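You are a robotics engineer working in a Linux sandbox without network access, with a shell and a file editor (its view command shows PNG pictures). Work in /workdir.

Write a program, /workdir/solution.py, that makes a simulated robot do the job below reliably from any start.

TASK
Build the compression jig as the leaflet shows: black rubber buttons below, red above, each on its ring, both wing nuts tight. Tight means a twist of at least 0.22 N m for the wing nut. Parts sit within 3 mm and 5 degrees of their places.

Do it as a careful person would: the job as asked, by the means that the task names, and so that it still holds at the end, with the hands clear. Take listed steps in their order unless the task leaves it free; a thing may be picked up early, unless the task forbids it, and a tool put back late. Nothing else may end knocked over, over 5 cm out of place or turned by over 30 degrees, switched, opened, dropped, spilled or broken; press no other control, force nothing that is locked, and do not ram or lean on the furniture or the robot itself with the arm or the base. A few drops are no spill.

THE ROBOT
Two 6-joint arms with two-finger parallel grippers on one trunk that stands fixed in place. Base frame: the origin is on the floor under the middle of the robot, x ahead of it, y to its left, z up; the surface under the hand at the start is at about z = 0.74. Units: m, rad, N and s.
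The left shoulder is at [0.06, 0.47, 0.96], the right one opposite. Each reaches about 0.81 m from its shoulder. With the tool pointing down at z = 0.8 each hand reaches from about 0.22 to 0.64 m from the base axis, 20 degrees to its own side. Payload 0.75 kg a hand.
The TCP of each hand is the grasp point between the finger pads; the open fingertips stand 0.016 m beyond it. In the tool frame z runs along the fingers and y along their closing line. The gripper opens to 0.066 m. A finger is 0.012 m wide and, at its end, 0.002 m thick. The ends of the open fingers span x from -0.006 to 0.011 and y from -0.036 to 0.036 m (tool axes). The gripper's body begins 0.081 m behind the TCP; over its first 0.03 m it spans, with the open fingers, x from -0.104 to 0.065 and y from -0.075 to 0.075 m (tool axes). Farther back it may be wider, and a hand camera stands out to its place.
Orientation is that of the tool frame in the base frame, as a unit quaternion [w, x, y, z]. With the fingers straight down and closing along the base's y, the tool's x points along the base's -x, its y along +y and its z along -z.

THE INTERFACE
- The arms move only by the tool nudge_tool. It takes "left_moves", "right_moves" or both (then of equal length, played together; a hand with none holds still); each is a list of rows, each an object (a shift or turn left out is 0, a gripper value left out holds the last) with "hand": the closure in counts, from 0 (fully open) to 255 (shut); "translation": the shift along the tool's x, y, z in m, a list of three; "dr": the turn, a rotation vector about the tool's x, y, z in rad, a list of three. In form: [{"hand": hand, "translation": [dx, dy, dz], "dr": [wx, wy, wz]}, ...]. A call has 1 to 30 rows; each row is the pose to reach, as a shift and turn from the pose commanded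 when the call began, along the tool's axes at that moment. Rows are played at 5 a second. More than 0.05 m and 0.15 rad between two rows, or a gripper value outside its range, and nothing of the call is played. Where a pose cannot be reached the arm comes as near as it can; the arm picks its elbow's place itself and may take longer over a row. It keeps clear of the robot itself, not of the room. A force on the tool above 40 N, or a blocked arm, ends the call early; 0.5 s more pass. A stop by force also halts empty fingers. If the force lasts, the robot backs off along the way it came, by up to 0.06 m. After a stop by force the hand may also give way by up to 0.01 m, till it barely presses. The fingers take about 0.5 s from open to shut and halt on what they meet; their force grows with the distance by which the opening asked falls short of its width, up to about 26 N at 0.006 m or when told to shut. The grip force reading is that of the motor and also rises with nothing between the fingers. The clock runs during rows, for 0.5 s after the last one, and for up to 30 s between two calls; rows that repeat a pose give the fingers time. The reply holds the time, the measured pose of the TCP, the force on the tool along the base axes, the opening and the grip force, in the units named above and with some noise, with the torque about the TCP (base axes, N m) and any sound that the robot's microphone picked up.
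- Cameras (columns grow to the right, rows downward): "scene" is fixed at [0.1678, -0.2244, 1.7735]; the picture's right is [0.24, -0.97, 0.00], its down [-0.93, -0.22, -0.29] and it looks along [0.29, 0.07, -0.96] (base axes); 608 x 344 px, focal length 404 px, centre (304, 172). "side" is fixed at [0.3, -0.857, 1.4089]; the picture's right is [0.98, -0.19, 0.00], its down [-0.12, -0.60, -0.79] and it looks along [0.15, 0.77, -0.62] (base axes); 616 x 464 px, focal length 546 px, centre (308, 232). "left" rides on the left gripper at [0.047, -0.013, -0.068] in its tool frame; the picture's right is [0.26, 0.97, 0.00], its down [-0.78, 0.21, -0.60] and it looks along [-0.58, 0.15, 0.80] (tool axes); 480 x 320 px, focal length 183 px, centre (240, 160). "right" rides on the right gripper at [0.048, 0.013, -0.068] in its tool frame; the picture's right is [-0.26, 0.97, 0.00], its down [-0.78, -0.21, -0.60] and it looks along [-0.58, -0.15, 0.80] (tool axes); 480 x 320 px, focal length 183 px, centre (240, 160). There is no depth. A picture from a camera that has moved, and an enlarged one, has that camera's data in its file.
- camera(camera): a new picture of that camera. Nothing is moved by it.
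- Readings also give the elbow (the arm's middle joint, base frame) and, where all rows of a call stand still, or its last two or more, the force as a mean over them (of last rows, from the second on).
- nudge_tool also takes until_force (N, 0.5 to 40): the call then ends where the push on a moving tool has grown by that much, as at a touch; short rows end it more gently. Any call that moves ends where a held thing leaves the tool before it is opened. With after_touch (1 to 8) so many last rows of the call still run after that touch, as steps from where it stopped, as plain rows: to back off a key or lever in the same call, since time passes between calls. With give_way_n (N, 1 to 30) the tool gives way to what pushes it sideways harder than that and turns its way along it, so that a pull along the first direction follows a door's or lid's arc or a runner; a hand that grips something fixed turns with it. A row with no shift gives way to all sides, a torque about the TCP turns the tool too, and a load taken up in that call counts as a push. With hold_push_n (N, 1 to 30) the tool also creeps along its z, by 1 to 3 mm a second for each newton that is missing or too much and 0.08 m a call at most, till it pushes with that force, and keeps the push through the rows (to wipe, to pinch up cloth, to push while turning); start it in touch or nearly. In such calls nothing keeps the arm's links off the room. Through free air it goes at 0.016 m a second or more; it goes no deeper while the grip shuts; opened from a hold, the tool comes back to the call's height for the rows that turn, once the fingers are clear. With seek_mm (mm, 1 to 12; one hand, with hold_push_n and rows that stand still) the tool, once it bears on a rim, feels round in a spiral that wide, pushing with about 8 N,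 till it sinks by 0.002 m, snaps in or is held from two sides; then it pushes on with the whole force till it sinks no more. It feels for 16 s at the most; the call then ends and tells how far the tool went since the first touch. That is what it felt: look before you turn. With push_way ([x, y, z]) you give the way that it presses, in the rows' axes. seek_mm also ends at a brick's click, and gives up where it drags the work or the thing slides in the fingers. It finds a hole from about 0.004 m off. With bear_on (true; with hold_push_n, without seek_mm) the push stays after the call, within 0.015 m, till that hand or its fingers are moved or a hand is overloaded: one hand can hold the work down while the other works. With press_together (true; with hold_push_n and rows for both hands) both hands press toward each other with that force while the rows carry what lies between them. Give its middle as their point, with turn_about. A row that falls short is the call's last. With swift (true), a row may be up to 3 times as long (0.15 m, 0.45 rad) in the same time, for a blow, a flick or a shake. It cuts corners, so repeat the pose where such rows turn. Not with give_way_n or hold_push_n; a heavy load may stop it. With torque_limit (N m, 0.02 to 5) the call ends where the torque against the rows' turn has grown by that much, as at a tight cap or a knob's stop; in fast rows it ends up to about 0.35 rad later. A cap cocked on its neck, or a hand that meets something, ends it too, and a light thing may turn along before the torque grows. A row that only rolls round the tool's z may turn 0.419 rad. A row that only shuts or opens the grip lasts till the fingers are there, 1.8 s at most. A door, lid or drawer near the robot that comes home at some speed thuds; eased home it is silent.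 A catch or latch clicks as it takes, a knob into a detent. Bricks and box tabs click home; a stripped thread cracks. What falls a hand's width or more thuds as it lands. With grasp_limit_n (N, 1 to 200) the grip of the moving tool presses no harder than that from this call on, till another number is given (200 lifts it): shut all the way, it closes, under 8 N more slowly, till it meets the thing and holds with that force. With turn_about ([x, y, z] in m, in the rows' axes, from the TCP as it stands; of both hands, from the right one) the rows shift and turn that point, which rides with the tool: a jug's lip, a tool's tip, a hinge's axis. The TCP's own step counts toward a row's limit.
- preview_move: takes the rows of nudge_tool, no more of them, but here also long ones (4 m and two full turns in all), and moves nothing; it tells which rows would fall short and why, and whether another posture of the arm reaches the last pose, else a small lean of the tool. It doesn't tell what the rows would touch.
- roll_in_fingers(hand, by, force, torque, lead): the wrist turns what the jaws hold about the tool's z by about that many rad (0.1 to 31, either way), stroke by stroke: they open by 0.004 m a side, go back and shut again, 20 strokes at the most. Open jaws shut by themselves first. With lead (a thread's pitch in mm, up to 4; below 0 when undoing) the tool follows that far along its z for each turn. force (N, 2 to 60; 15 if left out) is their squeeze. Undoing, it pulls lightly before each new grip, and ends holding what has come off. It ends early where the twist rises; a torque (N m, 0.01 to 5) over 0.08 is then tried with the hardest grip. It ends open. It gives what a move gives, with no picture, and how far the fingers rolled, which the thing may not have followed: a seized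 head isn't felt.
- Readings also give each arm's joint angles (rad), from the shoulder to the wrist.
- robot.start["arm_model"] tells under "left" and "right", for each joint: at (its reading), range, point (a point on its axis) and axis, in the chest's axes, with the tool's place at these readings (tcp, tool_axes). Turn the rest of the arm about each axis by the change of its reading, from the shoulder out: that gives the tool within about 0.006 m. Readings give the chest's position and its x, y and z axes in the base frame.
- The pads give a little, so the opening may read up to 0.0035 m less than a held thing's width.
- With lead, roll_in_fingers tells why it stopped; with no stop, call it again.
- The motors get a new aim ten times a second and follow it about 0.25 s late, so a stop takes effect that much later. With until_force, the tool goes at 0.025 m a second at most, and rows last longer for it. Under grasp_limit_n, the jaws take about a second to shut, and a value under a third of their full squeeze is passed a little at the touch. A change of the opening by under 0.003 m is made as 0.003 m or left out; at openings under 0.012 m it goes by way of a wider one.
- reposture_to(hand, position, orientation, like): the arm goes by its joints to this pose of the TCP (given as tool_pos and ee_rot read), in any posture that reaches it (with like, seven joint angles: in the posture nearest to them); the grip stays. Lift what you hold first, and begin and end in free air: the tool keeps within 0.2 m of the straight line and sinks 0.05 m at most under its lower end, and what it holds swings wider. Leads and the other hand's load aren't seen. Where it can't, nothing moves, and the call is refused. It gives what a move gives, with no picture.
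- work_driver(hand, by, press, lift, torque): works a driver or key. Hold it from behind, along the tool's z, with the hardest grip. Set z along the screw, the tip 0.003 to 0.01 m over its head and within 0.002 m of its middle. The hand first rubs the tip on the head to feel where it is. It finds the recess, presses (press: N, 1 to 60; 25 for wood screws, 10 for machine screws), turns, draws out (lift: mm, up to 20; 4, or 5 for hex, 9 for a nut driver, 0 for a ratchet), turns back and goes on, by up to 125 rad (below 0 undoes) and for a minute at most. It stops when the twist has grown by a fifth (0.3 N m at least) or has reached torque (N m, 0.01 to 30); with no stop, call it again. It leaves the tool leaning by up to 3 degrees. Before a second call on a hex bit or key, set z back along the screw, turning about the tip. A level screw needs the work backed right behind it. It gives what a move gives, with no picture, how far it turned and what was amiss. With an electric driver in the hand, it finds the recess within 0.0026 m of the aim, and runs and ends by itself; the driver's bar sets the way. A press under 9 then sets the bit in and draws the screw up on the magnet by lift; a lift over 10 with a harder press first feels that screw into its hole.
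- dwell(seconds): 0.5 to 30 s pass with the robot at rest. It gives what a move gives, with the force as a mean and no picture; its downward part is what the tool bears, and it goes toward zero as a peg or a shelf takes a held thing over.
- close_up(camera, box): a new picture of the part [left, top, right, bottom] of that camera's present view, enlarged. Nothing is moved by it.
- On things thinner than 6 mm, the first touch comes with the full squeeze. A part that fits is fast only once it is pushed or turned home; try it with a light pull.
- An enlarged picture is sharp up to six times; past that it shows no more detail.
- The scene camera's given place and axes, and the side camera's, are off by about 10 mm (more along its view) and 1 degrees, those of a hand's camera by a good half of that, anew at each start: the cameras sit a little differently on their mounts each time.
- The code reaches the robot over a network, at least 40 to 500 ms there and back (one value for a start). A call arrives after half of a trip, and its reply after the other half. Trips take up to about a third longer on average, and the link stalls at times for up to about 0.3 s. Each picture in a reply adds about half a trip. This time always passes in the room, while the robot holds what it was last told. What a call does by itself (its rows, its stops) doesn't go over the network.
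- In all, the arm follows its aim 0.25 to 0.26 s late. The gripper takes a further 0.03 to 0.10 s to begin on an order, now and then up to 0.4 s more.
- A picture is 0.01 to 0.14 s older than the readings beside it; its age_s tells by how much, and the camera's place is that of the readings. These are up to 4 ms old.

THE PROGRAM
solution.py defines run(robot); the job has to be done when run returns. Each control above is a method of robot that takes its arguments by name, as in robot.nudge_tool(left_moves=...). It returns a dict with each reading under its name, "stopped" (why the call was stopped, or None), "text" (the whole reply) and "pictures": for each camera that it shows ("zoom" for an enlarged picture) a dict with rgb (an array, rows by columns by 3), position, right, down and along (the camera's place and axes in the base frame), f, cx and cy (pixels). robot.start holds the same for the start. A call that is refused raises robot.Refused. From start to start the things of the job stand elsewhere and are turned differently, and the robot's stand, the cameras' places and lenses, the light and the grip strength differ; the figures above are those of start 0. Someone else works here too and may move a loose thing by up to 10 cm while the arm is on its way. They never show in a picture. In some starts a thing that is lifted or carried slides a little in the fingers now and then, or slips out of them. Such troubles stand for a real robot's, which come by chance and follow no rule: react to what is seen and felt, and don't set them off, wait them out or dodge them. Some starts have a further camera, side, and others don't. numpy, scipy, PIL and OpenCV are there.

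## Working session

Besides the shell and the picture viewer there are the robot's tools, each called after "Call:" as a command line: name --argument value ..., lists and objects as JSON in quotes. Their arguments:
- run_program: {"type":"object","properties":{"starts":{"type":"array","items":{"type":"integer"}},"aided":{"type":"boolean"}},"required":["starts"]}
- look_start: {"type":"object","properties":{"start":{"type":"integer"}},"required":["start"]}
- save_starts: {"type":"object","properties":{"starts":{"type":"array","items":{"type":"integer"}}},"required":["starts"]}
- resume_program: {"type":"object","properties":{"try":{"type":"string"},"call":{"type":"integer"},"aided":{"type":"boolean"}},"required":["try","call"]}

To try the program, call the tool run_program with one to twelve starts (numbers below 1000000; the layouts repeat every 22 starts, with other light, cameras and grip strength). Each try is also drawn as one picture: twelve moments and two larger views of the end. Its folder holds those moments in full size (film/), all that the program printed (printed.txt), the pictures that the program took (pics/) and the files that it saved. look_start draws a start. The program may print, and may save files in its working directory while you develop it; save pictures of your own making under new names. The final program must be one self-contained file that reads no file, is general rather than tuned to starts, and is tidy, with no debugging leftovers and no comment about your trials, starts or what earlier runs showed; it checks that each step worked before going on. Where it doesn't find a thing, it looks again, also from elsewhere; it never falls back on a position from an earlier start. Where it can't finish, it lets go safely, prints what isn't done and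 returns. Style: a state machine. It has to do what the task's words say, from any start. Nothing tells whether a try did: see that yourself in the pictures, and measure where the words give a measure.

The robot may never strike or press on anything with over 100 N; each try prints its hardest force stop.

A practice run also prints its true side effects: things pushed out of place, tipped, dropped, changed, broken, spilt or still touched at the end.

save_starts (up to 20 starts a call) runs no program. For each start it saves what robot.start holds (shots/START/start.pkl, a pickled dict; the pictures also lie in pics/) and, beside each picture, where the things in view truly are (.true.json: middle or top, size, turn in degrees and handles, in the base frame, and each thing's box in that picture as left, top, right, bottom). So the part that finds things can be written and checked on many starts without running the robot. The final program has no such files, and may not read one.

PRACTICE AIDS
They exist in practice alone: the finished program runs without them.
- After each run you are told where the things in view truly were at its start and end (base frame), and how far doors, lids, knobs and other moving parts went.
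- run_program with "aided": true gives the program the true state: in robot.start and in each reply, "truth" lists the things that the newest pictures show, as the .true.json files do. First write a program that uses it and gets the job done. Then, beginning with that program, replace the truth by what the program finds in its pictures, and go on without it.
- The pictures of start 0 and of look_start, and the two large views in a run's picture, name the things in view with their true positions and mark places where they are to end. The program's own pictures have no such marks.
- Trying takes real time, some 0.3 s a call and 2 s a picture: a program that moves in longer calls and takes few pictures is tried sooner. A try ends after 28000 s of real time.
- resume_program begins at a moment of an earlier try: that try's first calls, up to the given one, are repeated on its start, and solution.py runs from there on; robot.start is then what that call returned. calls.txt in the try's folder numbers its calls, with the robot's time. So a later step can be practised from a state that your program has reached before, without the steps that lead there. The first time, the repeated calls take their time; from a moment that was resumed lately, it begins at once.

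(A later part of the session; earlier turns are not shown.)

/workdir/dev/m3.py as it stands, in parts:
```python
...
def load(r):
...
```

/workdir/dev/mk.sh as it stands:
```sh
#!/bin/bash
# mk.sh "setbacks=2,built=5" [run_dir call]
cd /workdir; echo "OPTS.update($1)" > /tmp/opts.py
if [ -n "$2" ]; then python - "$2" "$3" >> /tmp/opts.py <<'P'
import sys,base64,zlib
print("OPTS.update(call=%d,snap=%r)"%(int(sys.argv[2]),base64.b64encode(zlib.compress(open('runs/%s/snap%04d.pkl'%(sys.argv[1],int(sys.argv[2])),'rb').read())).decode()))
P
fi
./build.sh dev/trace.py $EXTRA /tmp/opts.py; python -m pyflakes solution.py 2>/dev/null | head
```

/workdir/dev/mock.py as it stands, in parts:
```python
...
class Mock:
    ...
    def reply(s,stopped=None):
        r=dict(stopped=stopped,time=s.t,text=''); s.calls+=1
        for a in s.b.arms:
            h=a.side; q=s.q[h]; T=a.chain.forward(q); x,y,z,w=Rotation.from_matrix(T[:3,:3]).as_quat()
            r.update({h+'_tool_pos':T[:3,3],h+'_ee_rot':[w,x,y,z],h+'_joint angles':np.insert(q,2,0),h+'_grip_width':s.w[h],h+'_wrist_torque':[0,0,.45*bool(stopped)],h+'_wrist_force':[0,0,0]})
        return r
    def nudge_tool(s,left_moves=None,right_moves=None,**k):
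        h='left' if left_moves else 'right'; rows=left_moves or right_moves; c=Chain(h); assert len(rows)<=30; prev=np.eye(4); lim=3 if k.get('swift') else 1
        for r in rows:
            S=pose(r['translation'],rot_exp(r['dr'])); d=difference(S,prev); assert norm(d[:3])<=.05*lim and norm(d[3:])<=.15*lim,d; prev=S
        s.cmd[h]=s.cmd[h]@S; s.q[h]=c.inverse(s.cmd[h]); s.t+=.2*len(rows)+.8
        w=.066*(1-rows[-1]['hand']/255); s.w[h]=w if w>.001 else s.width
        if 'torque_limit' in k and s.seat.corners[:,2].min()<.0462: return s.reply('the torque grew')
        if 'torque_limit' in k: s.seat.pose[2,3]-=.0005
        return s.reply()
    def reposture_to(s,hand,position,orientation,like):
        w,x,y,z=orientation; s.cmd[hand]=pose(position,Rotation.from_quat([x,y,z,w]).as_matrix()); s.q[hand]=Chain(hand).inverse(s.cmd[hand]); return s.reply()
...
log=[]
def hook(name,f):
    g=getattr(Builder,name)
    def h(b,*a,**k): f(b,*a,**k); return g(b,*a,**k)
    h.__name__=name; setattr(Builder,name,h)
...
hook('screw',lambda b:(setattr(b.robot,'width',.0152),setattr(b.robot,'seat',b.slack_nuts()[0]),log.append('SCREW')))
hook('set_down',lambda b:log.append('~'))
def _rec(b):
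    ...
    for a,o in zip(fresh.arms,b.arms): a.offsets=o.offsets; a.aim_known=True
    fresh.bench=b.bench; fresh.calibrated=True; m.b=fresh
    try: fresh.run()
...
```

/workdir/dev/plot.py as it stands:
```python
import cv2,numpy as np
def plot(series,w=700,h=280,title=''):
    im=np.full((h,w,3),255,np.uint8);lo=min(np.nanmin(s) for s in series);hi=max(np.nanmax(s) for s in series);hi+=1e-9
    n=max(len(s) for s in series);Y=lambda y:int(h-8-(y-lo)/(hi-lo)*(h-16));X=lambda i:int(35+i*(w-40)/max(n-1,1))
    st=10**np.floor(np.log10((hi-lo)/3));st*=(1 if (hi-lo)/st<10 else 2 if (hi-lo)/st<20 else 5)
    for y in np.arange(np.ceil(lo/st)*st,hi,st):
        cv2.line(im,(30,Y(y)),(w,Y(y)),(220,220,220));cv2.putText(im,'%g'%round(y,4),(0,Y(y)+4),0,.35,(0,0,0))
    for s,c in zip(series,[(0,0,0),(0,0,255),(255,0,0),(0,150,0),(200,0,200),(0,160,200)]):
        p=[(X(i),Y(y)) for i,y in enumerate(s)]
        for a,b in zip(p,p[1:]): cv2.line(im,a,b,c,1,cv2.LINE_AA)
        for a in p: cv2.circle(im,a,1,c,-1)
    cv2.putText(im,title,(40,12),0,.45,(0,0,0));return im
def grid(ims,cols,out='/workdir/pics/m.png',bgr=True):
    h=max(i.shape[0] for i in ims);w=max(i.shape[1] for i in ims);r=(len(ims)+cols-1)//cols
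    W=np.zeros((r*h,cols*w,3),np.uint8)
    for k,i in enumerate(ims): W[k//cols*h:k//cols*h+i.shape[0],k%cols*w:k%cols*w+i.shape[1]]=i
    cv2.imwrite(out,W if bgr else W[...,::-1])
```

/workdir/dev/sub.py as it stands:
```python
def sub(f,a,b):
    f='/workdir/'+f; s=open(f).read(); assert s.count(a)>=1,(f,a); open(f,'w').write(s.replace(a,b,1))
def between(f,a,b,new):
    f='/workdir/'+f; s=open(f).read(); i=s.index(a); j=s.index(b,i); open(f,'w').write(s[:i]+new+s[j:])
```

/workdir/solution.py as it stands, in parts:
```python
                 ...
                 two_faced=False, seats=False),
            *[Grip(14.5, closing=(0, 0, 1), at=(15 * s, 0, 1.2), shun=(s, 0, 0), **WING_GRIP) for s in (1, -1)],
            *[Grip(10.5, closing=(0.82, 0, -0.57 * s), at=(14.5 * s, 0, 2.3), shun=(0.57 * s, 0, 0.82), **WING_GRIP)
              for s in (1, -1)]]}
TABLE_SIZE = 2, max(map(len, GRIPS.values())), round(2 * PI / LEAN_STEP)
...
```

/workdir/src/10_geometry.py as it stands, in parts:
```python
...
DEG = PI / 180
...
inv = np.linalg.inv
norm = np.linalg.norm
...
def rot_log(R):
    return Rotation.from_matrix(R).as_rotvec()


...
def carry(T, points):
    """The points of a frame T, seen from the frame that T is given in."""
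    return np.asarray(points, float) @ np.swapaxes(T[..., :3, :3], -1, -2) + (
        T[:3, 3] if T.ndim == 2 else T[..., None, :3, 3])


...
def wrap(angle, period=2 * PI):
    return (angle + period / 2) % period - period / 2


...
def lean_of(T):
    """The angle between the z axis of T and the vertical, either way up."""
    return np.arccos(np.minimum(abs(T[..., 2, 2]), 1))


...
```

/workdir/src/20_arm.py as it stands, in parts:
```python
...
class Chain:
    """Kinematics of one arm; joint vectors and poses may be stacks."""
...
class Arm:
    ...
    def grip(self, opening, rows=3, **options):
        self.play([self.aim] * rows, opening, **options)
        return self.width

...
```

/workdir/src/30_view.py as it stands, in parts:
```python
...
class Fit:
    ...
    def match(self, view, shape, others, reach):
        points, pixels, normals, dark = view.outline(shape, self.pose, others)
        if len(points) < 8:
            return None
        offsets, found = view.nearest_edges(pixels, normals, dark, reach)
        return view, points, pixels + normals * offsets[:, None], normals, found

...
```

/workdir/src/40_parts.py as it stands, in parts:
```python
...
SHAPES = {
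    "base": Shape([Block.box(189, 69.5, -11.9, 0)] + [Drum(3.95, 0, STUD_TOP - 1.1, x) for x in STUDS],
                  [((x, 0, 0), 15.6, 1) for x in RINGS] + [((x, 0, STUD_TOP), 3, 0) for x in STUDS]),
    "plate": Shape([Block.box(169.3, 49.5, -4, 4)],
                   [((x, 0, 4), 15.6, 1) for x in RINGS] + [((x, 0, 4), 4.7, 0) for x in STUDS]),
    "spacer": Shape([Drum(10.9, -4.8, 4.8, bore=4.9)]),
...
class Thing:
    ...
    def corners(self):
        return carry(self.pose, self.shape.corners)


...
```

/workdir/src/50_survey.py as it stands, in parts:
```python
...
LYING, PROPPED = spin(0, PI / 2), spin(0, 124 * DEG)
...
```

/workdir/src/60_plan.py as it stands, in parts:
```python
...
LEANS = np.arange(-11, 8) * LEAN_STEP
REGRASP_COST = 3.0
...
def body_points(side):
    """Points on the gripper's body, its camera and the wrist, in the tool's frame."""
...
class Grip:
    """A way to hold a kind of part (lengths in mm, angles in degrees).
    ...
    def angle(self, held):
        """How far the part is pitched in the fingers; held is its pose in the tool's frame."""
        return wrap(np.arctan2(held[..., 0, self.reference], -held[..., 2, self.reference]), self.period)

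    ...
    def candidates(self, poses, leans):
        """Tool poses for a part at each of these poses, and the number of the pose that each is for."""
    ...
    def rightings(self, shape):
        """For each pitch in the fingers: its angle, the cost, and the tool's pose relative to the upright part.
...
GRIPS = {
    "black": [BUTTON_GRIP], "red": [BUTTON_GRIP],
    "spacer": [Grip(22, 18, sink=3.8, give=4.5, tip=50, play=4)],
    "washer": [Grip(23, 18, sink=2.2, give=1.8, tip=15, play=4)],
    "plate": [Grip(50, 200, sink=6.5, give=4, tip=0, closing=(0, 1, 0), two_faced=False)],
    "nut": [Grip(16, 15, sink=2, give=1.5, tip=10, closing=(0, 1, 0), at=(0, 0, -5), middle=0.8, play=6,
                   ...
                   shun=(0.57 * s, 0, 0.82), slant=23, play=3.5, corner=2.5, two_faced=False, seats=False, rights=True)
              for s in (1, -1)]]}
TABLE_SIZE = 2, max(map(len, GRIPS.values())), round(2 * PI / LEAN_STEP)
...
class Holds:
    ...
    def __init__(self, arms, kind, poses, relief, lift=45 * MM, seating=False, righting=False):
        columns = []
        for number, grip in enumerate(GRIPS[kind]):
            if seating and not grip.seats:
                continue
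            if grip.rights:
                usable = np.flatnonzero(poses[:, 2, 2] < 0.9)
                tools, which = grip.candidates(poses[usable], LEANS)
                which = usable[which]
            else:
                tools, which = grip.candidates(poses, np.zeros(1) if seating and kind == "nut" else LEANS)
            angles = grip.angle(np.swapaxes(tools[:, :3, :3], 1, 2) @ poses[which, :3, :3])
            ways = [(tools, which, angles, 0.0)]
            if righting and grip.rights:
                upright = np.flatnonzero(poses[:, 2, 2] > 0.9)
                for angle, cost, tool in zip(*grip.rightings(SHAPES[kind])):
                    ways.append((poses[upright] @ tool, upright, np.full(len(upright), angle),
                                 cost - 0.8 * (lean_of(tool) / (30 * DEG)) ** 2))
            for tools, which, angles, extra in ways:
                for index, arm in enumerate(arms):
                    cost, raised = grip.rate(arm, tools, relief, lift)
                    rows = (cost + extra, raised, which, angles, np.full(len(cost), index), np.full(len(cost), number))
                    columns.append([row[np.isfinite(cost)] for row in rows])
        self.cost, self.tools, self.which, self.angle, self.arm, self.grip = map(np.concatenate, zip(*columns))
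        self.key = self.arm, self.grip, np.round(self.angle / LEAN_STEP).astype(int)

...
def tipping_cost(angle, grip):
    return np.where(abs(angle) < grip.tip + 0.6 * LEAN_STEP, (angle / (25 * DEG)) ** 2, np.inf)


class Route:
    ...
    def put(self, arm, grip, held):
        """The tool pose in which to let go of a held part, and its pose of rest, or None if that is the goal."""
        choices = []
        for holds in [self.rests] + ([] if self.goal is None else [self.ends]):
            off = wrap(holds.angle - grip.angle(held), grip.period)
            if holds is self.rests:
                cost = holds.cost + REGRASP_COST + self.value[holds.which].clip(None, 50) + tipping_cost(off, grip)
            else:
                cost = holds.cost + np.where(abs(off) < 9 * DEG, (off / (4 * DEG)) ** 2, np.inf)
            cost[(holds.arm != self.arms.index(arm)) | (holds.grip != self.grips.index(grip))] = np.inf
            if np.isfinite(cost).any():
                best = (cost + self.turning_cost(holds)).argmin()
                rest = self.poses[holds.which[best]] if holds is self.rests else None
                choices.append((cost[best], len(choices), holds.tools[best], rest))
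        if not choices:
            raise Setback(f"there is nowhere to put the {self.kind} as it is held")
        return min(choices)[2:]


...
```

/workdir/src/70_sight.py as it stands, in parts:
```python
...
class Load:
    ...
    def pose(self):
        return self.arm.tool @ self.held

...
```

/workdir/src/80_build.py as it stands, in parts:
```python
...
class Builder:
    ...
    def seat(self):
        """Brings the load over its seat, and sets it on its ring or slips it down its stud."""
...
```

```bash
cd /workdir; python - <<'E'
import sys; sys.path.insert(0,'dev')
from sub import *
f='dev/mock.py'
between(f,"        if 'torque_limit' in k and","        return s.reply()\n    def reposture","""        s.tz=0.
        if hasattr(s,'seat') and w<.001 and abs(rot_log(S[:3,:3])[2])>.01:
            s.seat.pose[2,3]-=abs(rot_log(S[:3,:3])[2])*.0002; s.tz=.15+.4*(s.seat.corners[:,2].min()<.0452)
""")
sub(f,".45*bool(stopped)","getattr(s,'tz',0.)")
sub(f,"hook('set_down',lambda b:log.append('~'))","hook('set_down',lambda b:log.append('~'+('%.0f(%.0f)'%(lean_of(b.planned@b.load.held)/DEG,lean_of(b.planned)/DEG) if b.load.kind=='nut' else '')))")
sub(f,"    fresh.bench=b.bench;","    if os.environ.get('NUT'): b.bench.built=b.bench.seats[:-2]; b.bench.loose=[t for t in b.bench.loose if t.kind=='nut']\n    fresh.bench=b.bench;")
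E
cat > /tmp/r.py <<'E'
exec(open('/workdir/dev/lib.py').read())
import time
for g in GRIPS['nut'][1:3]:
    t0=time.time(); A,C,T=g.rightings(SHAPES['nut']); print(time.time()-t0)
    helds=inv(g.candidates(pose(R=LYING[None]),LEANS)[0])@pose(R=LYING)
    for a,c,t in zip(A,C,T):
        h=helds[abs(wrap(g.angle(helds)-a)).argmin()]
        print('angle %.0f cost %.1f tilt %.0f toollean %.0f drop %.1f room %.1f'%(a/DEG,c,lean_of(t@h)/DEG,lean_of(t)/DEG,carry(t,g.fingers)[:,2].min()*1e3+10,carry(t,body_points('right'))[:,2].min()*1e3+10))
E
python /tmp/r.py
```

```text
0.2499070167541504
angle 35 cost 0.0 tilt 0 toollean 35 drop 6.6 room 26.5
angle 40 cost 0.0 tilt 3 toollean 37 drop 6.3 room 21.3
angle 45 cost 0.1 tilt 6 toollean 39 drop 5.9 room 16.1
angle 50 cost 0.4 tilt 12 toollean 38 drop 5.9 room 18.5
angle 55 cost 0.8 tilt 18 toollean 37 drop 5.6 room 20.7
angle 60 cost 1.3 tilt 21 toollean 39 drop 5.1 room 15.3
angle 65 cost 1.8 tilt 27 toollean 38 drop 4.9 room 17.6
angle 70 cost 2.7 tilt 33 toollean 37 drop 5.0 room 20.1
angle 75 cost 4.7 tilt 33 toollean 42 drop 5.1 room 7.9
angle -85 cost 3.3 tilt 33 toollean 52 drop 5.4 room 13.6
angle -80 cost 2.2 tilt 30 toollean 50 drop 5.3 room 16.8
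angle -75 cost 1.7 tilt 24 toollean 51 drop 5.1 room 15.0
angle -70 cost 1.1 tilt 21 toollean 49 drop 4.9 room 18.1
angle -65 cost 0.6 tilt 15 toollean 50 drop 4.5 room 16.1
angle -60 cost 0.4 tilt 12 toollean 48 drop 4.6 room 19.5
angle -55 cost 0.1 tilt 6 toollean 49 drop 4.7 room 18.0
0.09700393676757812
angle 35 cost 0.4 tilt 12 toollean 36 drop 8.4 room 17.5
angle 40 cost 0.6 tilt 15 toollean 36 drop 8.5 room 16.7
angle 45 cost 1.0 tilt 18 toollean 37 drop 8.1 room 15.3
angle 50 cost 1.4 tilt 24 toollean 37 drop 5.1 room 16.1
angle 55 cost 1.8 tilt 27 toollean 36 drop 6.5 room 17.2
angle 60 cost 2.3 tilt 30 toollean 36 drop 8.1 room 15.8
angle 65 cost 3.6 tilt 33 toollean 37 drop 8.2 room 12.6
angle -80 cost 4.4 tilt 33 toollean 52 drop 9.5 room 9.5
angle -75 cost 2.7 tilt 33 toollean 51 drop 11.4 room 17.5
angle -70 cost 2.2 tilt 30 toollean 52 drop 12.1 room 17.0
angle -65 cost 1.7 tilt 24 toollean 47 drop 7.8 room 15.0
angle -60 cost 1.1 tilt 21 toollean 47 drop 8.5 room 16.3
angle -55 cost 0.8 tilt 18 toollean 47 drop 8.8 room 16.6
```

```bash
cd /workdir; (NUT=1 timeout 550 python dev/mock.py 0 1 2 3 4 6 7 8 9 2>&1 | grep -v "^the jig" > /tmp/a.txt &) ; NUT=1 timeout 550 python dev/mock.py 10 11 12 15 16 18 19 33 46 2>&1 | grep -v "^the jig" > /tmp/b.txt; sleep 20; cat /tmp/a.txt /tmp/b.txt | cut -c1-220
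```

```text
0 6s cpu, 515s sim, 325 calls DRAG DRAG nu:R2+35 ~15(47) nu:L0+0 nu:R2+35 ~28(47) nu:R0+0 SCREW SCREW
1 8s cpu, 488s sim, 310 calls DRAG nu:R3+25 ~23(44) nu:R0+0 nu:R3+30 ~17(44) nu:R0+0 SCREW SCREW
2 11s cpu, 541s sim, 327 calls nu:L3-5 ~84(5) DRAG nu:L3+30 ~22(44) nu:R0+0 nu:R3+35 ~22(44) nu:R0+0 SCREW SCREW
setback in fetch: no way is found to pick up the nut
setback in fetch: no way is found to pick up the nut
setback in fetch: no way is found to pick up the nut
setback in fetch: no way is found to pick up the nut
GAVE UP
3 10s cpu, 160s sim, 58 calls DRAG DRAG nu:R3+10 ~26(45) nu:R0+0
4 8s cpu, 497s sim, 316 calls DRAG nu:R3+25 ~23(44) nu:R0+0 nu:L2+35 ~18(47) nu:R0+0 SCREW SCREW
6 6s cpu, 511s sim, 320 calls DRAG nu:R3+20 ~22(44) nu:R0+0 nu:R2+10 ~86(5) nu:R3+30 ~22(44) nu:R0+0 SCREW SCREW
7 6s cpu, 523s sim, 322 calls DRAG DRAG nu:R2+30 ~15(47) nu:L0+0 nu:R2+0 ~33(52) nu:R0+0 SCREW SCREW
8 7s cpu, 479s sim, 307 calls DRAG nu:R3-25 ~33(36) nu:R0+0 nu:R3-10 ~37(46) nu:R0+0 SCREW SCREW
9 7s cpu, 495s sim, 313 calls DRAG nu:R3+30 ~22(44) nu:R0+0 nu:R2+30 ~18(47) nu:R0+0 SCREW SCREW
10 6s cpu, 497s sim, 314 calls DRAG nu:R2+15 ~20(47) nu:R0+0 nu:R3+15 ~33(48) nu:L0+0 SCREW SCREW
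11 6s cpu, 495s sim, 312 calls DRAG nu:R2+15 ~16(47) nu:R0+0 nu:L2+10 ~38(51) nu:L0+0 SCREW SCREW
12 7s cpu, 532s sim, 330 calls DRAG nu:R3+35 ~23(45) nu:L0+0 nu:L3+5 ~89(5) nu:R3-30 ~31(36) nu:R0+0 SCREW SCREW
setback in fetch: no way is found to pick up the nut
setback in fetch: no way is found to pick up the nut
setback in fetch: no way is found to pick up the nut
setback in fetch: no way is found to pick up the nut
GAVE UP
15 9s cpu, 138s sim, 49 calls DRAG nu:R3+30 ~22(44) nu:R0+0
16 5s cpu, 484s sim, 312 calls DRAG nu:R2+20 ~24(47) nu:R0+0 nu:R3+20 ~26(47) nu:R0+0 SCREW SCREW
18 7s cpu, 523s sim, 327 calls DRAG nu:R2+30 ~23(47) nu:R0+0 nu:R2-10 ~89(5) nu:R3+30 ~22(44) nu:L0+0 SCREW SCREW
setback in fetch: no way is found to pick up the nut
setback in fetch: no way is found to pick up the nut
setback in fetch: no way is found to pick up the nut
setback in fetch: no way is found to pick up the nut
GAVE UP
19 10s cpu, 142s sim, 50 calls DRAG nu:R2+10 ~36(51) nu:R0+0
setback in deliver: there is nowhere to put the nut as it is held
setback in deliver: there is nowhere to put the nut as it is held
setback in deliver: there is nowhere to put the nut as it is held
setback in deliver: there is nowhere to put the nut as it is held
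GAVE UP
33 7s cpu, 52s sim, 19 calls DRAG nu:R2+15
46 8s cpu, 541s sim, 327 calls nu:L3-5 ~85(5) DRAG nu:L3+30 ~22(44) nu:R0+0 nu:R3+30 ~23(44) nu:R0+0 SCREW SCREW
```

```bash
cd /workdir; cat > /tmp/r.py <<'E'
exec(open('/workdir/dev/lib.py').read())
for s in (0,1,2,3,4,6,7,8,9,10,11,12,15,16,18,19,33,46):
    b=pickle.load(open(f'dev/bench{s}.pkl','rb'))
    o=[]
    for t in b.loose:
        if t.kind=='nut':
            sh=min([Chain(h).shoulder for h in('left','right')],key=lambda p:norm(p-t.place)); d=(t.place-sh)[:2]
            o.append('%s r%.0f hubdir%.0f zlean%.0f roll%.0f'%((t.place*1e3).round(),norm(d)*1e3,wrap(np.arctan2(-t.pose[1,2],-t.pose[0,2])-np.arctan2(d[1],d[0]))/DEG,np.arccos(t.pose[2,2])/DEG,np.arcsin(t.pose[2,0])/DEG))
    print(s,' | '.join(o))
E
python /tmp/r.py
```

```text
0 [ 521. -228.  760.] r521 hubdir39 zlean96 roll-18 | [ 633. -271.  760.] r606 hubdir-45 zlean94 roll19
1 [599. -88. 760.] r661 hubdir80 zlean90 roll-11 | [ 624. -230.  760.] r613 hubdir-13 zlean89 roll-5
2 [374. -31. 759.] r540 hubdir-73 zlean89 roll-12 | [ 609. -355.  760.] r561 hubdir4 zlean97 roll-2
3 [ 525. -208.  759.] r534 hubdir-180 zlean80 roll-9 | [ 647. -115.  760.] r686 hubdir-108 zlean94 roll5
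4 [626.  97. 760.] r678 hubdir-8 zlean93 roll4 | [ 533. -173.  760.] r559 hubdir14 zlean86 roll0
6 [ 343. -246.  760.] r361 hubdir119 zlean81 roll-3 | [ 652. -311.  760.] r613 hubdir168 zlean91 roll-0
7 [ 620. -343.  760.] r574 hubdir-167 zlean78 roll7 | [ 491. -387.  760.] r439 hubdir-98 zlean90 roll19
8 [536. -21. 760.] r654 hubdir15 zlean90 roll-5 | [ 570. -147.  759.] r604 hubdir-176 zlean82 roll-22
9 [ 359. -304.  760.] r342 hubdir151 zlean88 roll3 | [ 359. -197.  760.] r405 hubdir67 zlean91 roll11
10 [ 367. -236.  760.] r386 hubdir-47 zlean88 roll3 | [ 559. -216.  760.] r560 hubdir58 zlean81 roll16
11 [321.  52. 760.] r493 hubdir160 zlean89 roll-5 | [ 612. -340.  751.] r567 hubdir-75 zlean79 roll27
12 [397.  52. 760.] r537 hubdir-120 zlean93 roll-7 | [ 357. -129.  760.] r452 hubdir105 zlean96 roll6
15 [652. -61. 760.] r719 hubdir83 zlean88 roll-1 | [ 480. -380.  760.] r429 hubdir-66 zlean92 roll-2
16 [ 581. -174.  759.] r599 hubdir113 zlean84 roll6 | [ 397. -385.  760.] r348 hubdir60 zlean83 roll-1
18 [ 534. -369.  759.] r485 hubdir-128 zlean92 roll-1 | [ 624. -270.  760.] r598 hubdir143 zlean87 roll3
19 [ 597. -192.  761.] r604 hubdir-124 zlean89 roll-1 | [611. -12. 751.] r716 hubdir-3 zlean71 roll-24
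33 [321.  52. 759.] r493 hubdir159 zlean91 roll9 | [ 611. -342.  752.] r566 hubdir-92 zlean77 roll32
46 [375. -31. 760.] r540 hubdir-76 zlean93 roll-16 | [ 609. -356.  760.] r560 hubdir3 zlean94 roll-3
```

```bash
cd /workdir; python - <<'E'
import sys; sys.path.insert(0,'dev')
from sub import *
f='src/60_plan.py'
sub(f,"""              for s in (1, -1)]]}""","""              for s in (1, -1)],
            Grip(11, 15, sink=1.5, give=2, tip=20, closing=(0, 0, 1), reference=0, at=(0, 0, -5), slant=15, play=4,
                 two_faced=False, seats=False, cost=1.0)]}""")
sub(f,"""            if grip.rights:
                usable""","""            if not grip.seats:
                usable""")
sub(f,"cost = holds.cost + REGRASP_COST + self.value[holds.which].clip(None, 50) + tipping_cost(off, grip)",
"""cost = (holds.cost + REGRASP_COST + self.value[holds.which].clip(None, 50)
                        + np.minimum(tipping_cost(off, grip), 20 + abs(off) / DEG))""")
E
NUT=1 timeout 550 python dev/mock.py 3 15 33 1 2>&1 | grep -v "^the jig"; dev/mk.sh "setbacks=4,mode='nut'"
```

```text
3 8s cpu, 540s sim, 332 calls DRAG DRAG nu:R3+10 ~26(45) nu:R0+0 nu:R4-35 ~90(25) nu:R3+30 ~22(44) nu:R0+0 SCREW SCREW
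15 6s cpu, 501s sim, 323 calls DRAG nu:R3+30 ~22(44) nu:R0+0 nu:R4-45 ~90(30) nu:R3+30 ~22(44) nu:R0+0 SCREW SCREW
33 5s cpu, 495s sim, 312 calls DRAG nu:R2+15 ~15(47) nu:R0+0 nu:L2+10 ~33(52) nu:L0+0 SCREW SCREW
1 5s cpu, 488s sim, 310 calls DRAG nu:R3+25 ~23(44) nu:R0+0 nu:R3+30 ~17(44) nu:R0+0 SCREW SCREW
2351 solution.py
```

Call:
run_program --starts '[0,1,3,4,8,15]' --aided true

```text
start 0: the program ran to its end; ended at 890 s after 654 calls; force stops 0; side effects: none; picture: runs/024_start0/film.png
truly, at the start (base frame, m): compression jig base middle [0.527, -0.017, 0.79], turned 8.0 degrees; brass spacer middle [0.393, 0.028, 0.757], turned -55.0 degrees; brass spacer middle [0.378, 0.099, 0.757], turned 107.0 degrees; black rubber button middle [0.375, -0.142, 0.758], turned 116.0 degrees; black rubber button middle [0.471, -0.302, 0.758], turned 59.0 degrees; black rubber button middle [0.655, -0.447, 0.754], turned 48.0 degrees; pressure plate middle [0.515, 0.14, 0.766], turned -90.0 degrees; brass spacer middle [0.378, 0.174, 0.757], turned -151.0 degrees; brass spacer middle [0.448, 0.183, 0.757], turned -54.0 degrees; red rubber button middle [0.396, -0.089, 0.758], turned 52.0 degrees; red rubber button middle [0.548, -0.435, 0.758], turned -60.0 degrees; red rubber button middle [0.498, -0.456, 0.754], turned -180.0 degrees; pressure plate middle [0.6, 0.14, 0.766], turned -90.0 degrees; thick washer middle [0.58, -0.25, 0.762], turned -90.0 degrees; thick washer middle [0.58, -0.31, 0.762], turned -90.0 degrees; wing nut middle [0.633, -0.271, 0.76], turned -115.0 degrees
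truly, at the end (base frame, m): compression jig base middle [0.37, -0.056, 0.79], turned -6.0 degrees; brass spacer middle [0.393, 0.028, 0.757], turned -55.0 degrees; brass spacer middle [0.378, 0.099, 0.757], turned 107.0 degrees; black rubber button middle [0.375, -0.142, 0.758], turned 115.0 degrees; black rubber button middle [0.471, -0.302, 0.758], turned 59.0 degrees; black rubber button middle [0.655, -0.447, 0.754], turned 50.0 degrees; pressure plate middle [0.515, 0.14, 0.766], turned -90.0 degrees; brass spacer middle [0.378, 0.174, 0.757], turned -151.0 degrees; brass spacer middle [0.448, 0.183, 0.757], turned -54.0 degrees; red rubber button middle [0.431, -0.247, 0.758], turned 52.0 degrees; red rubber button middle [0.548, -0.435, 0.758], turned -60.0 degrees; red rubber button middle [0.498, -0.456, 0.754], turned -180.0 degrees; pressure plate middle [0.6, 0.14, 0.766], turned -90.0 degrees; thick washer middle [0.58, -0.25, 0.762], turned -90.0 degrees; thick washer middle [0.58, -0.31, 0.762], turned -90.0 degrees; wing nut middle [0.3, -0.049, 0.819], turned 172.0 degrees
setback in seat: the nut does not go onto the stud
the jig is built and both wing nuts are tight

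start 1: the program ran to its end; ended at 831 s after 541 calls; force stops 0; side effects: none; picture: runs/024_start1/film.png
truly, at the start (base frame, m): compression jig base middle [0.515, -0.09, 0.79], turned -90.0 degrees; brass spacer middle [0.601, 0.024, 0.757], turned 104.0 degrees; brass spacer middle [0.429, 0.096, 0.757], turned -104.0 degrees; black rubber button middle [0.445, -0.137, 0.758], turned 55.0 degrees; black rubber button middle [0.365, -0.215, 0.758], turned -131.0 degrees; black rubber button middle [0.428, -0.447, 0.754], turned -48.0 degrees; pressure plate middle [0.515, 0.14, 0.766], turned -90.0 degrees; brass spacer middle [0.412, 0.159, 0.757], turned -52.0 degrees; brass spacer middle [0.398, 0.225, 0.757], turned 171.0 degrees; red rubber button middle [0.477, -0.234, 0.758], turned 25.0 degrees; red rubber button middle [0.345, -0.353, 0.758], turned 97.0 degrees; red rubber button middle [0.625, -0.383, 0.758], turned -93.0 degrees; pressure plate middle [0.6, 0.14, 0.766], turned -90.0 degrees; thick washer middle [0.58, -0.25, 0.762], turned -90.0 degrees; thick washer middle [0.58, -0.31, 0.762], turned -90.0 degrees; wing nut middle [0.624, -0.23, 0.76], turned -80.0 degrees
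truly, at the end (base frame, m): compression jig base middle [0.414, -0.053, 0.79], turned -60.0 degrees; brass spacer middle [0.601, 0.024, 0.757], turned 104.0 degrees; brass spacer middle [0.429, 0.096, 0.757], turned -104.0 degrees; black rubber button middle [0.366, -0.111, 0.758], turned 55.0 degrees; black rubber button middle [0.365, -0.215, 0.758], turned -131.0 degrees; black rubber button middle [0.428, -0.448, 0.754], turned -49.0 degrees; pressure plate middle [0.515, 0.14, 0.766], turned -90.0 degrees; brass spacer middle [0.412, 0.159, 0.757], turned -52.0 degrees; brass spacer middle [0.398, 0.225, 0.757], turned 171.0 degrees; red rubber button middle [0.477, -0.234, 0.758], turned 25.0 degrees; red rubber button middle [0.345, -0.353, 0.758], turned 97.0 degrees; red rubber button middle [0.625, -0.383, 0.758], turned -93.0 degrees; pressure plate middle [0.6, 0.14, 0.766], turned -90.0 degrees; thick washer middle [0.58, -0.25, 0.762], turned -90.0 degrees; thick washer middle [0.58, -0.31, 0.762], turned -90.0 degrees; wing nut middle [0.449, -0.113, 0.818], turned 3.0 degrees
the jig is built and both wing nuts are tight

start 3: the program ran to its end; ended at 778 s after 555 calls; force stops 0; side effects: none; picture: runs/024_start3/film.png
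truly, at the start (base frame, m): compression jig base middle [0.499, 0.078, 0.79], turned 4.0 degrees; brass spacer middle [0.677, 0.29, 0.745], turned -150.0 degrees; brass spacer middle [0.448, 0.293, 0.757], turned -133.0 degrees; black rubber button middle [0.4, -0.025, 0.758], turned -113.0 degrees; black rubber button middle [0.366, -0.335, 0.758], turned 83.0 degrees; black rubber button middle [0.375, -0.207, 0.758], turned 44.0 degrees; pressure plate middle [0.515, 0.24, 0.766], turned -90.0 degrees; brass spacer middle [0.395, 0.212, 0.757], turned -15.0 degrees; brass spacer middle [0.39, 0.275, 0.757], turned -132.0 degrees; red rubber button middle [0.507, -0.15, 0.758], turned -90.0 degrees; red rubber button middle [0.524, -0.042, 0.758], turned 136.0 degrees; red rubber button middle [0.64, -0.312, 0.758], turned 81.0 degrees; pressure plate middle [0.6, 0.24, 0.766], turned -90.0 degrees; thick washer middle [0.58, -0.15, 0.762], turned -90.0 degrees; thick washer middle [0.58, -0.21, 0.762], turned -90.0 degrees; wing nut middle [0.523, -0.209, 0.76], turned 119.0 degrees
truly, at the end (base frame, m): compression jig base middle [0.38, -0.037, 0.79], turned -15.0 degrees; brass spacer middle [0.677, 0.29, 0.745], turned -150.0 degrees; brass spacer middle [0.448, 0.293, 0.757], turned -133.0 degrees; black rubber button middle [0.479, -0.211, 0.758], turned -113.0 degrees; black rubber button middle [0.366, -0.335, 0.758], turned 83.0 degrees; black rubber button middle [0.375, -0.207, 0.758], turned 44.0 degrees; pressure plate middle [0.515, 0.24, 0.766], turned -90.0 degrees; brass spacer middle [0.395, 0.212, 0.757], turned -15.0 degrees; brass spacer middle [0.39, 0.275, 0.757], turned -132.0 degrees; red rubber button middle [0.507, -0.15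, 0.758], turned -90.0 degrees; red rubber button middle [0.524, -0.042, 0.758], turned 136.0 degrees; red rubber button middle [0.64, -0.312, 0.758], turned 81.0 degrees; pressure plate middle [0.6, 0.24, 0.766], turned -90.0 degrees; thick washer middle [0.58, -0.15, 0.762], turned -90.0 degrees; thick washer middle [0.58, -0.21, 0.762], turned -90.0 degrees; wing nut middle [0.312, -0.019, 0.819], turned -142.0 degrees
the jig is built and both wing nuts are tight

start 4: the program ran to its end; ended at 937 s after 666 calls; force stops 0; side effects: none; picture: runs/024_start4/film.png
truly, at the start (base frame, m): compression jig base middle [0.558, -0.015, 0.79], turned -174.0 degrees; brass spacer middle [0.364, 0.124, 0.757], turned -93.0 degrees; brass spacer middle [0.397, 0.24, 0.757], turned -95.0 degrees; black rubber button middle [0.429, 0.035, 0.758], turned -85.0 degrees; black rubber button middle [0.475, -0.339, 0.758], turned 12.0 degrees; black rubber button middle [0.634, -0.196, 0.758], turned -130.0 degrees; pressure plate middle [0.515, 0.24, 0.766], turned -90.0 degrees; brass spacer middle [0.45, 0.211, 0.757], turned 71.0 degrees; brass spacer middle [0.451, 0.346, 0.757], turned -24.0 degrees; red rubber button middle [0.392, -0.125, 0.758], turned 24.0 degrees; red rubber button middle [0.359, -0.066, 0.758], turned -179.0 degrees; red rubber button middle [0.552, -0.302, 0.758], turned -90.0 degrees; pressure plate middle [0.6, 0.24, 0.766], turned -90.0 degrees; thick washer middle [0.58, -0.15, 0.762], turned -90.0 degrees; thick washer middle [0.58, -0.21, 0.762], turned -90.0 degrees; wing nut middle [0.534, -0.172, 0.76], turned -44.0 degrees
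truly, at the end (base frame, m): compression jig base middle [0.358, -0.084, 0.79], turned 134.0 degrees; brass spacer middle [0.364, 0.124, 0.757], turned -93.0 degrees; brass spacer middle [0.397, 0.24, 0.757], turned -95.0 degrees; black rubber button middle [0.429, 0.035, 0.758], turned -85.0 degrees; black rubber button middle [0.475, -0.339, 0.758], turned 12.0 degrees; black rubber button middle [0.634, -0.196, 0.758], turned -130.0 degrees; pressure plate middle [0.515, 0.24, 0.766], turned -90.0 degrees; brass spacer middle [0.45, 0.211, 0.757], turned 71.0 degrees; brass spacer middle [0.451, 0.346, 0.757], turned -24.0 degrees; red rubber button middle [0.362, -0.159, 0.758], turned 38.0 degrees; red rubber button middle [0.349, -0.185, 0.758], turned -171.0 degrees; red rubber button middle [0.552, -0.302, 0.758], turned -90.0 degrees; pressure plate middle [0.6, 0.24, 0.766], turned -90.0 degrees; thick washer middle [0.58, -0.15, 0.762], turned -90.0 degrees; thick washer middle [0.58, -0.21, 0.762], turned -90.0 degrees; wing nut middle [0.31, -0.034, 0.818], turned -176.0 degrees
setback in fetch: the fingers do not get down to the nut
setback in screw: the nut does not come tight, or the base turns with it
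the jig is built and both wing nuts are tight

start 8: the program ran to its end; ended at 913 s after 612 calls; force stops 0; side effects: none; picture: runs/024_start8/film.png
truly, at the start (base frame, m): compression jig base middle [0.36, -0.242, 0.79], turned 100.0 degrees; brass spacer middle [0.357, 0.076, 0.757], turned 52.0 degrees; brass spacer middle [0.388, 0.243, 0.757], turned -10.0 degrees; black rubber button middle [0.446, -0.221, 0.758], turned -139.0 degrees; black rubber button middle [0.662, -0.159, 0.754], turned 13.0 degrees; black rubber button middle [0.445, -0.448, 0.754], turned 172.0 degrees; pressure plate middle [0.515, 0.14, 0.766], turned -90.0 degrees; brass spacer middle [0.444, 0.239, 0.757], turned 42.0 degrees; brass spacer middle [0.353, 0.151, 0.757], turned 8.0 degrees; red rubber button middle [0.394, -0.085, 0.758], turned -34.0 degrees; red rubber button middle [0.409, -0.376, 0.758], turned 36.0 degrees; red rubber button middle [0.539, -0.087, 0.758], turned 93.0 degrees; pressure plate middle [0.6, 0.14, 0.766], turned -90.0 degrees; thick washer middle [0.58, -0.25, 0.762], turned -90.0 degrees; thick washer middle [0.58, -0.31, 0.762], turned -90.0 degrees; wing nut middle [0.568, -0.147, 0.76], turned 127.0 degrees
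truly, at the end (base frame, m): compression jig base middle [0.378, -0.072, 0.79], turned 86.0 degrees; brass spacer middle [0.357, 0.076, 0.757], turned 52.0 degrees; brass spacer middle [0.388, 0.243, 0.757], turned -10.0 degrees; black rubber button middle [0.446, -0.221, 0.758], turned -139.0 degrees; black rubber button middle [0.662, -0.159, 0.754], turned 15.0 degrees; black rubber button middle [0.445, -0.449, 0.753], turned 171.0 degrees; pressure plate middle [0.515, 0.14, 0.766], turned -90.0 degrees; brass spacer middle [0.444, 0.239, 0.757], turned 42.0 degrees; brass spacer middle [0.353, 0.151, 0.757], turned 8.0 degrees; red rubber button middle [0.536, -0.355, 0.758], turned -34.0 degrees; red rubber button middle [0.409, -0.376, 0.758], turned 36.0 degrees; red rubber button middle [0.539, -0.087, 0.758], turned 93.0 degrees; pressure plate middle [0.6, 0.14, 0.766], turned -90.0 degrees; thick washer middle [0.58, -0.25, 0.762], turned -90.0 degrees; thick washer middle [0.58, -0.31, 0.762], turned -90.0 degrees; wing nut middle [0.373, -0.142, 0.819], turned -142.0 degrees
setback in fetch: the fingers have missed the nut
setback in fetch: the fingers have missed the nut
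the jig is built and both wing nuts are tight

start 15: the program ran to its end; ended at 392 s after 232 calls; force stops 0; side effects: none; picture: runs/024_start15/film.png
truly, at the start (base frame, m): compression jig base middle [0.531, -0.178, 0.79], turned -177.0 degrees; brass spacer middle [0.52, -0.076, 0.757], turned -56.0 degrees; brass spacer middle [0.354, 0.125, 0.757], turned -149.0 degrees; black rubber button middle [0.461, -0.046, 0.758], turned 77.0 degrees; black rubber button middle [0.369, -0.424, 0.758], turned 78.0 degrees; black rubber button middle [0.342, -0.364, 0.758], turned 23.0 degrees; pressure plate middle [0.515, 0.14, 0.766], turned -90.0 degrees; brass spacer middle [0.387, 0.226, 0.757], turned 127.0 degrees; brass spacer middle [0.445, 0.12, 0.757], turned -97.0 degrees; red rubber button middle [0.445, -0.106, 0.758], turned -26.0 degrees; red rubber button middle [0.343, -0.298, 0.758], turned 24.0 degrees; red rubber button middle [0.662, -0.323, 0.754], turned -17.0 degrees; pressure plate middle [0.6, 0.14, 0.766], turned -90.0 degrees; thick washer middle [0.58, -0.25, 0.762], turned -90.0 degrees; thick washer middle [0.58, -0.31, 0.762], turned -90.0 degrees; wing nut middle [0.48, -0.38, 0.76], turned -145.0 degrees
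truly, at the end (base frame, m): compression jig base middle [0.379, -0.067, 0.79], turned 154.0 degrees; brass spacer middle [0.52, -0.076, 0.757], turned -56.0 degrees; brass spacer middle [0.354, 0.125, 0.757], turned -149.0 degrees; black rubber button middle [0.363, -0.139, 0.758], turned 76.0 degrees; black rubber button middle [0.369, -0.424, 0.758], turned 78.0 degrees; black rubber button middle [0.342, -0.364, 0.758], turned 23.0 degrees; pressure plate middle [0.515, 0.14, 0.766], turned -90.0 degrees; brass spacer middle [0.387, 0.226, 0.757], turned 127.0 degrees; brass spacer middle [0.445, 0.12, 0.757], turned -97.0 degrees; red rubber button middle [0.371, 0.004, 0.758], turned -26.0 degrees; red rubber button middle [0.343, -0.298, 0.758], turned 24.0 degrees; red rubber button middle [0.662, -0.323, 0.754], turned -16.0 degrees; pressure plate middle [0.6, 0.14, 0.766], turned -90.0 degrees; thick washer middle [0.58, -0.25, 0.762], turned -90.0 degrees; thick washer middle [0.58, -0.31, 0.762], turned -90.0 degrees; wing nut middle [0.316, -0.037, 0.826], turned -130.0 degrees
setback in fetch: no way is found to pick up the nut
setback in fetch: no way is found to pick up the nut
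setback in fetch: no way is found to pick up the nut
setback in fetch: no way is found to pick up the nut
setback in fetch: no way is found to pick up the nut
```

```bash
cd /workdir; cat > dev/brief.py <<'E'
import sys,re,glob
for d in sorted(glob.glob('/workdir/runs/'+sys.argv[1])):
    o=[]
    for l in open(d+'/trace.txt'):
        m=re.match(r'\s*(\d+) #(\d+)\s+(.*)',l)
        if not m: o.append(l.strip()[:150]); continue
        t,c,x=m.groups(); w=x.split()
        if w[0]=='take': o.append('%s%s%s%s'%(w[1][:3],w[2][0].upper(),w[4],'%+d'%int(w[5][4:])))
        elif w[0]=='SET_DOWN': o.append('~')
        elif w[0] in('DRAG','SCREW','SEARCH','FINISH','GIVE_UP','STOPPED'): o.append(w[0]+('#'+c if w[0]=='SCREW' else ''))
        elif w[0]=='!!': o.append('[#%s %s]'%(c,re.sub('stopped in row.*hand\): ','',x[11:])[:70]))
        elif w[0]=='SOUND': o.append('[#%s %s]'%(c,x[9:40]))
        elif w[0]=='END': o.append('t%s #%s %s'%(t,c,x))
    print(d.split('/')[-1],' '.join(o))
E
python dev/brief.py '024*'; for s in 0 4; do grep -B3 -A3 "base yaw" runs/024_start$s/trace.txt | grep "roll\|nut nut\|SETB" | cut -c6-140 | head -42; echo; done
```

```text
024_start0 redR0+0 ~ DRAG nutR2-30 ~ nutR0+0 [#131 the nut does not go onto the stud] ~ nutR0+0 nutR2+30 ~ nutR0+0 SCREW#221 SCREW#414 FINISH t890 #654 END cpu 40
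024_start1 blaR0+0 ~ DRAG DRAG nutR2+25 ~ nutR0+0 nutR3+30 ~ nutR0+0 SCREW#177 SCREW#366 FINISH t831 #541 END cpu 32
024_start15 redR0+0 ~ DRAG blaR0-5 ~ DRAG DRAG DRAG DRAG nutR3+25 ~ nutR0+0 [#184 no way is found to pick up the nut] [#196 no way is found to pick up the nut] [#208 no way is found to pick up the nut] [#220 no way is found to pick up the nut] [#232 no way is found to pick up the nut] STOPPED t391 #232 END cpu 55
024_start3 blaR0+0 ~ DRAG DRAG nutR3+15 ~ nutR0+0 nutR4-30 ~ nutL3+30 ~ nutR0+0 SCREW#209 SCREW#381 FINISH t778 #555 END cpu 34
024_start4 redR0+0 ~ DRAG DRAG nutR3+30 ~ nutR0+0 nutL2-35 ~ nutR0-5 [#170 the fingers do not get down to the nut] nutR0+10 ~ nutR0+0 SCREW#227 [#448 the nut does not come tight, or the base turns with it] SCREW#458 SCREW#478 FINISH t937 #666 END cpu 46
024_start8 redR0+0 ~ DRAG redR0+0 ~ DRAG nutR3-25 [#117 the fingers have missed the nut] nutR3-10 ~ nutR3+30 ~ nutR0+0 nutR3-30 [#209 the fingers have missed the nut] nutR2-45 ~ nutR0+0 SCREW#269 SCREW#431 FINISH t913 #612 END cpu 49
#388      roll 18 Tz 0.16 q6 12 lag 0.013 w14.3 
#389      roll 18 Tz 0.1 q6 30 lag 0.010 w14.3 
#390      roll 18 Tz 0.13 q6 48 lag 0.010 w14.3 
#392      roll 18 Tz 0.28 q6 66 lag 0.015 w14.8 base yaw -0.4 (0.88) true [('comp', 10.0), ('wing', -153.0)]
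#394      roll 18 Tz 0.4 q6 84 lag 0.022 w15.3 base yaw -5.4 (0.89) true [('comp', 5.0), ('wing', -166.0)]
#396      roll 2 Tz 0.39 q6 86 lag 0.012 w15.3 base yaw -5.5 (0.88) true [('comp', 5.0), ('wing', -168.0)]
#398      roll 2 Tz 0.46 q6 88 lag 0.020 w15.3 base yaw -5.6 (0.87) true [('comp', 5.0), ('wing', -169.0)]
#400      roll 2 Tz 0.43 q6 90 lag 0.020 w15.3 base yaw -6.0 (0.85) true [('comp', 5.0), ('wing', -171.0)]
#402      roll 2 Tz 0.45 q6 92 lag 0.016 w15.3 base yaw -6.2 (0.88) true [('comp', 5.0), ('wing', -173.0)]
#404      roll 2 Tz 0.4 q6 94 lag 0.017 w15.3 base yaw -7.6 (0.89) true [('comp', 3.0), ('wing', -175.0)]
#406      roll 2 Tz 0.42 q6 96 lag 0.017 w15.3 base yaw -7.7 (0.91) true [('comp', 3.0), ('wing', -177.0)]
#408      roll 2 Tz 0.45 q6 98 lag 0.016 w15.3 base yaw -8.8 (0.87) true [('comp', 2.0), ('wing', -179.0)]
#410      roll 2 Tz 0.41 q6 100 lag 0.016 w15.3 base yaw -9.9 (0.89) true [('comp', 1.0), ('wing', 179.0)]
#412      roll 2 Tz 0.53 q6 102 lag 0.016 w15.3 base yaw -11.8 (0.74) true [('comp', -1.0), ('wing', 177.0)]
#629      roll 18 Tz 0.18 q6 -23 lag 0.009 w15.1 
#630      roll 18 Tz 0.13 q6 -5 lag 0.010 w15.1 
#631      roll 18 Tz 0.19 q6 13 lag 0.017 w14.3 
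#633      roll 18 Tz 0.36 q6 31 lag 0.018 w14.3 base yaw 3.5 (0.49) true [('comp', -6.0), ('wing', 172.0)]
#635      roll 2 Tz 0.35 q6 33 lag 0.016 w14.3 base yaw 2.9 (0.48) true [('comp', -6.0), ('wing', 172.0)]
#637      roll 2 Tz 0.4 q6 35 lag 0.020 w14.3 base yaw 3.8 (0.44) true [('comp', -6.0), ('wing', 172.0)]
#639      roll 2 Tz 0.45 q6 37 lag 0.017 w14.3 base yaw 3.1 (0.43) true [('comp', -6.0), ('wing', 172.0)]
#641      roll 2 Tz 0.46 q6 39 lag 0.017 w14.3 base yaw 2.3 (0.49) true [('comp', -6.0), ('wing', 172.0)]
#643      roll 2 Tz 0.49 q6 41 lag 0.016 w14.3 base yaw 3.7 (0.45) true [('comp', -6.0), ('wing', 172.0)]
#645      roll 2 Tz 0.4 q6 43 lag 0.015 w14.6 base yaw 3.5 (0.47) true [('comp', -6.0), ('wing', 172.0)]
#647      roll 2 Tz 0.48 q6 45 lag 0.021 w14.6 base yaw 3.2 (0.46) true [('comp', -6.0), ('wing', 172.0)]
#649      roll 2 Tz 0.48 q6 47 lag 0.017 w14.6 base yaw 2.4 (0.39) true [('comp', -6.0), ('wing', 172.0)]
#651      roll 2 Tz 0.52 q6 49 lag 0.019 w14.6 base yaw -2.7 (0.34) true [('comp', -6.0), ('wing', 172.0)]

#400      roll 18 Tz 0.18 q6 -23 lag 0.019 w15.0 
#401      roll 18 Tz 0.14 q6 -4 lag 0.013 w15.0 
#402      roll 18 Tz 0.08 q6 14 lag 0.010 w14.4 
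#404      roll 18 Tz 0.32 q6 31 lag 0.020 w14.4 base yaw 1.8 (0.73) true [('comp', 169.0), ('wing', -123.0)]
#406      roll 2 Tz 0.3 q6 34 lag 0.015 w14.4 base yaw 1.4 (0.77) true [('comp', 169.0), ('wing', -125.0)]
#408      roll 2 Tz 0.33 q6 35 lag 0.018 w14.4 base yaw 1.6 (0.77) true [('comp', 169.0), ('wing', -127.0)]
#410      roll 2 Tz 0.32 q6 37 lag 0.017 w14.4 base yaw 1.7 (0.89) true [('comp', 169.0), ('wing', -129.0)]
#412      roll 2 Tz 0.36 q6 39 lag 0.015 w14.6 base yaw 1.7 (0.66) true [('comp', 169.0), ('wing', -130.0)]
#414      roll 2 Tz 0.41 q6 41 lag 0.023 w14.6 base yaw 1.3 (0.87) true [('comp', 169.0), ('wing', -132.0)]
#416      roll 2 Tz 0.39 q6 44 lag 0.013 w14.6 base yaw 1.3 (0.88) true [('comp', 169.0), ('wing', -134.0)]
#418      roll 2 Tz 0.4 q6 45 lag 0.017 w14.6 base yaw 1.2 (0.89) true [('comp', 169.0), ('wing', -136.0)]
#420      roll 2 Tz 0.43 q6 47 lag 0.015 w14.6 base yaw 1.3 (0.81) true [('comp', 169.0), ('wing', -138.0)]
#422      roll 2 Tz 0.36 q6 49 lag 0.020 w14.6 base yaw 1.4 (0.81) true [('comp', 169.0), ('wing', -139.0)]
#424      roll 2 Tz 0.45 q6 51 lag 0.023 w14.6 base yaw 0.5 (0.78) true [('comp', 168.0), ('wing', -141.0)]
#426      roll 2 Tz 0.41 q6 53 lag 0.019 w14.7 base yaw -0.1 (0.81) true [('comp', 167.0), ('wing', -143.0)]
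#428      roll 2 Tz 0.42 q6 55 lag 0.016 w14.7 base yaw -2.0 (0.77) true [('comp', 165.0), ('wing', -145.0)]
#430      roll 2 Tz 0.41 q6 57 lag 0.017 w14.7 base yaw -4.6 (0.92) true [('comp', 163.0), ('wing', -147.0)]
#432      roll 2 Tz 0.49 q6 59 lag 0.018 w14.7 base yaw -5.9 (0.84) true [('comp', 162.0), ('wing', -149.0)]
#434      roll 2 Tz 0.48 q6 61 lag 0.022 w14.7 base yaw -7.7 (0.80) true [('comp', 160.0), ('wing', -150.0)]
#436      roll 2 Tz 0.42 q6 63 lag 0.019 w14.7 base yaw -9.8 (0.73) true [('comp', 158.0), ('wing', -153.0)]
#438      roll 2 Tz 0.45 q6 65 lag 0.021 w14.7 base yaw -11.6 (0.92) true [('comp', 156.0), ('wing', -154.0)]
#440      roll 2 Tz 0.45 q6 67 lag 0.023 w14.7 base yaw -14.6 (0.75) true [('comp', 153.0), ('wing', -157.0)]
#442      roll 2 Tz 0.49 q6 69 lag 0.024 w14.7 base yaw -15.3 (0.83) true [('comp', 152.0), ('wing', -158.0)]
#444      roll 2 Tz 0.48 q6 71 lag 0.022 w14.7 base yaw -17.5 (0.93) true [('comp', 150.0), ('wing', -160.0)]
#446      roll 2 Tz 0.46 q6 73 lag 0.026 w14.7 base yaw -19.6 (0.93) true [('comp', 148.0), ('wing', -162.0)]
#448      roll 2 Tz 0.41 q6 75 lag 0.020 w14.7 base yaw -22.2 (0.92) true [('comp', 145.0), ('wing', -165.0)]
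#448 !! SETBACK the nut does not come tight, or the base turns with it
#470      roll 18 Tz 0.12 q6 -117 lag 0.007 w14.2 
#472      roll 18 Tz 0.31 q6 -100 lag 0.015 w14.7 base yaw -6.1 (0.90) true [('comp', 139.0), ('wing', -171.0)]
#474      roll 2 Tz 0.39 q6 -98 lag 0.018 w14.9 base yaw -6.2 (0.86) true [('comp', 139.0), ('wing', -171.0)]
#476      roll 2 Tz 0.57 q6 -96 lag 0.025 w15.0 base yaw -7.5 (0.91) true [('comp', 138.0), ('wing', -173.0)]
#549      roll 180 Tz 0.13 q6 69 lag 0.016 w14.2 
#551      roll 21 Tz 0.26 q6 90 lag 0.017 w14.2 base yaw -1.8 (0.87) true [('comp', 136.0), ('wing', -174.0)]
#554    nut nut trust0.88 foot 49.9 inbase[70.  -1.1 59.9] yaw-162 notruth
#633      roll 18 Tz 0.16 q6 -5 lag 0.018 w14.2 
#634      roll 18 Tz 0.15 q6 13 lag 0.016 w14.2 
#635      roll 18 Tz 0.09 q6 32 lag 0.010 w14.2 
#637      roll 18 Tz 0.27 q6 49 lag 0.022 w14.2 base yaw -2.7 (0.88) true [('comp', 134.0), ('wing', -176.0)]
#639      roll 2 Tz 0.29 q6 51 lag 0.019 w14.2 base yaw -2.9 (0.88) true [('comp', 134.0), ('wing', -176.0)]
#641      roll 2 Tz 0.28 q6 53 lag 0.019 w14.4 base yaw -2.8 (0.90) true [('comp', 134.0), ('wing', -176.0)]
#643      roll 2 Tz 0.34 q6 55 lag 0.021 w14.4 base yaw -2.9 (0.91) true [('comp', 134.0), ('wing', -176.0)]
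#645      roll 2 Tz 0.35 q6 57 lag 0.025 w14.6 base yaw -2.8 (0.90) true [('comp', 134.0), ('wing', -176.0)]
/workdir/dev/brief.py:11: SyntaxWarning: invalid escape sequence '\)'
  elif w[0]=='!!': o.append('[#%s %s]'%(c,re.sub('stopped in row.*hand\): ','',x[11:])[:70]))
```

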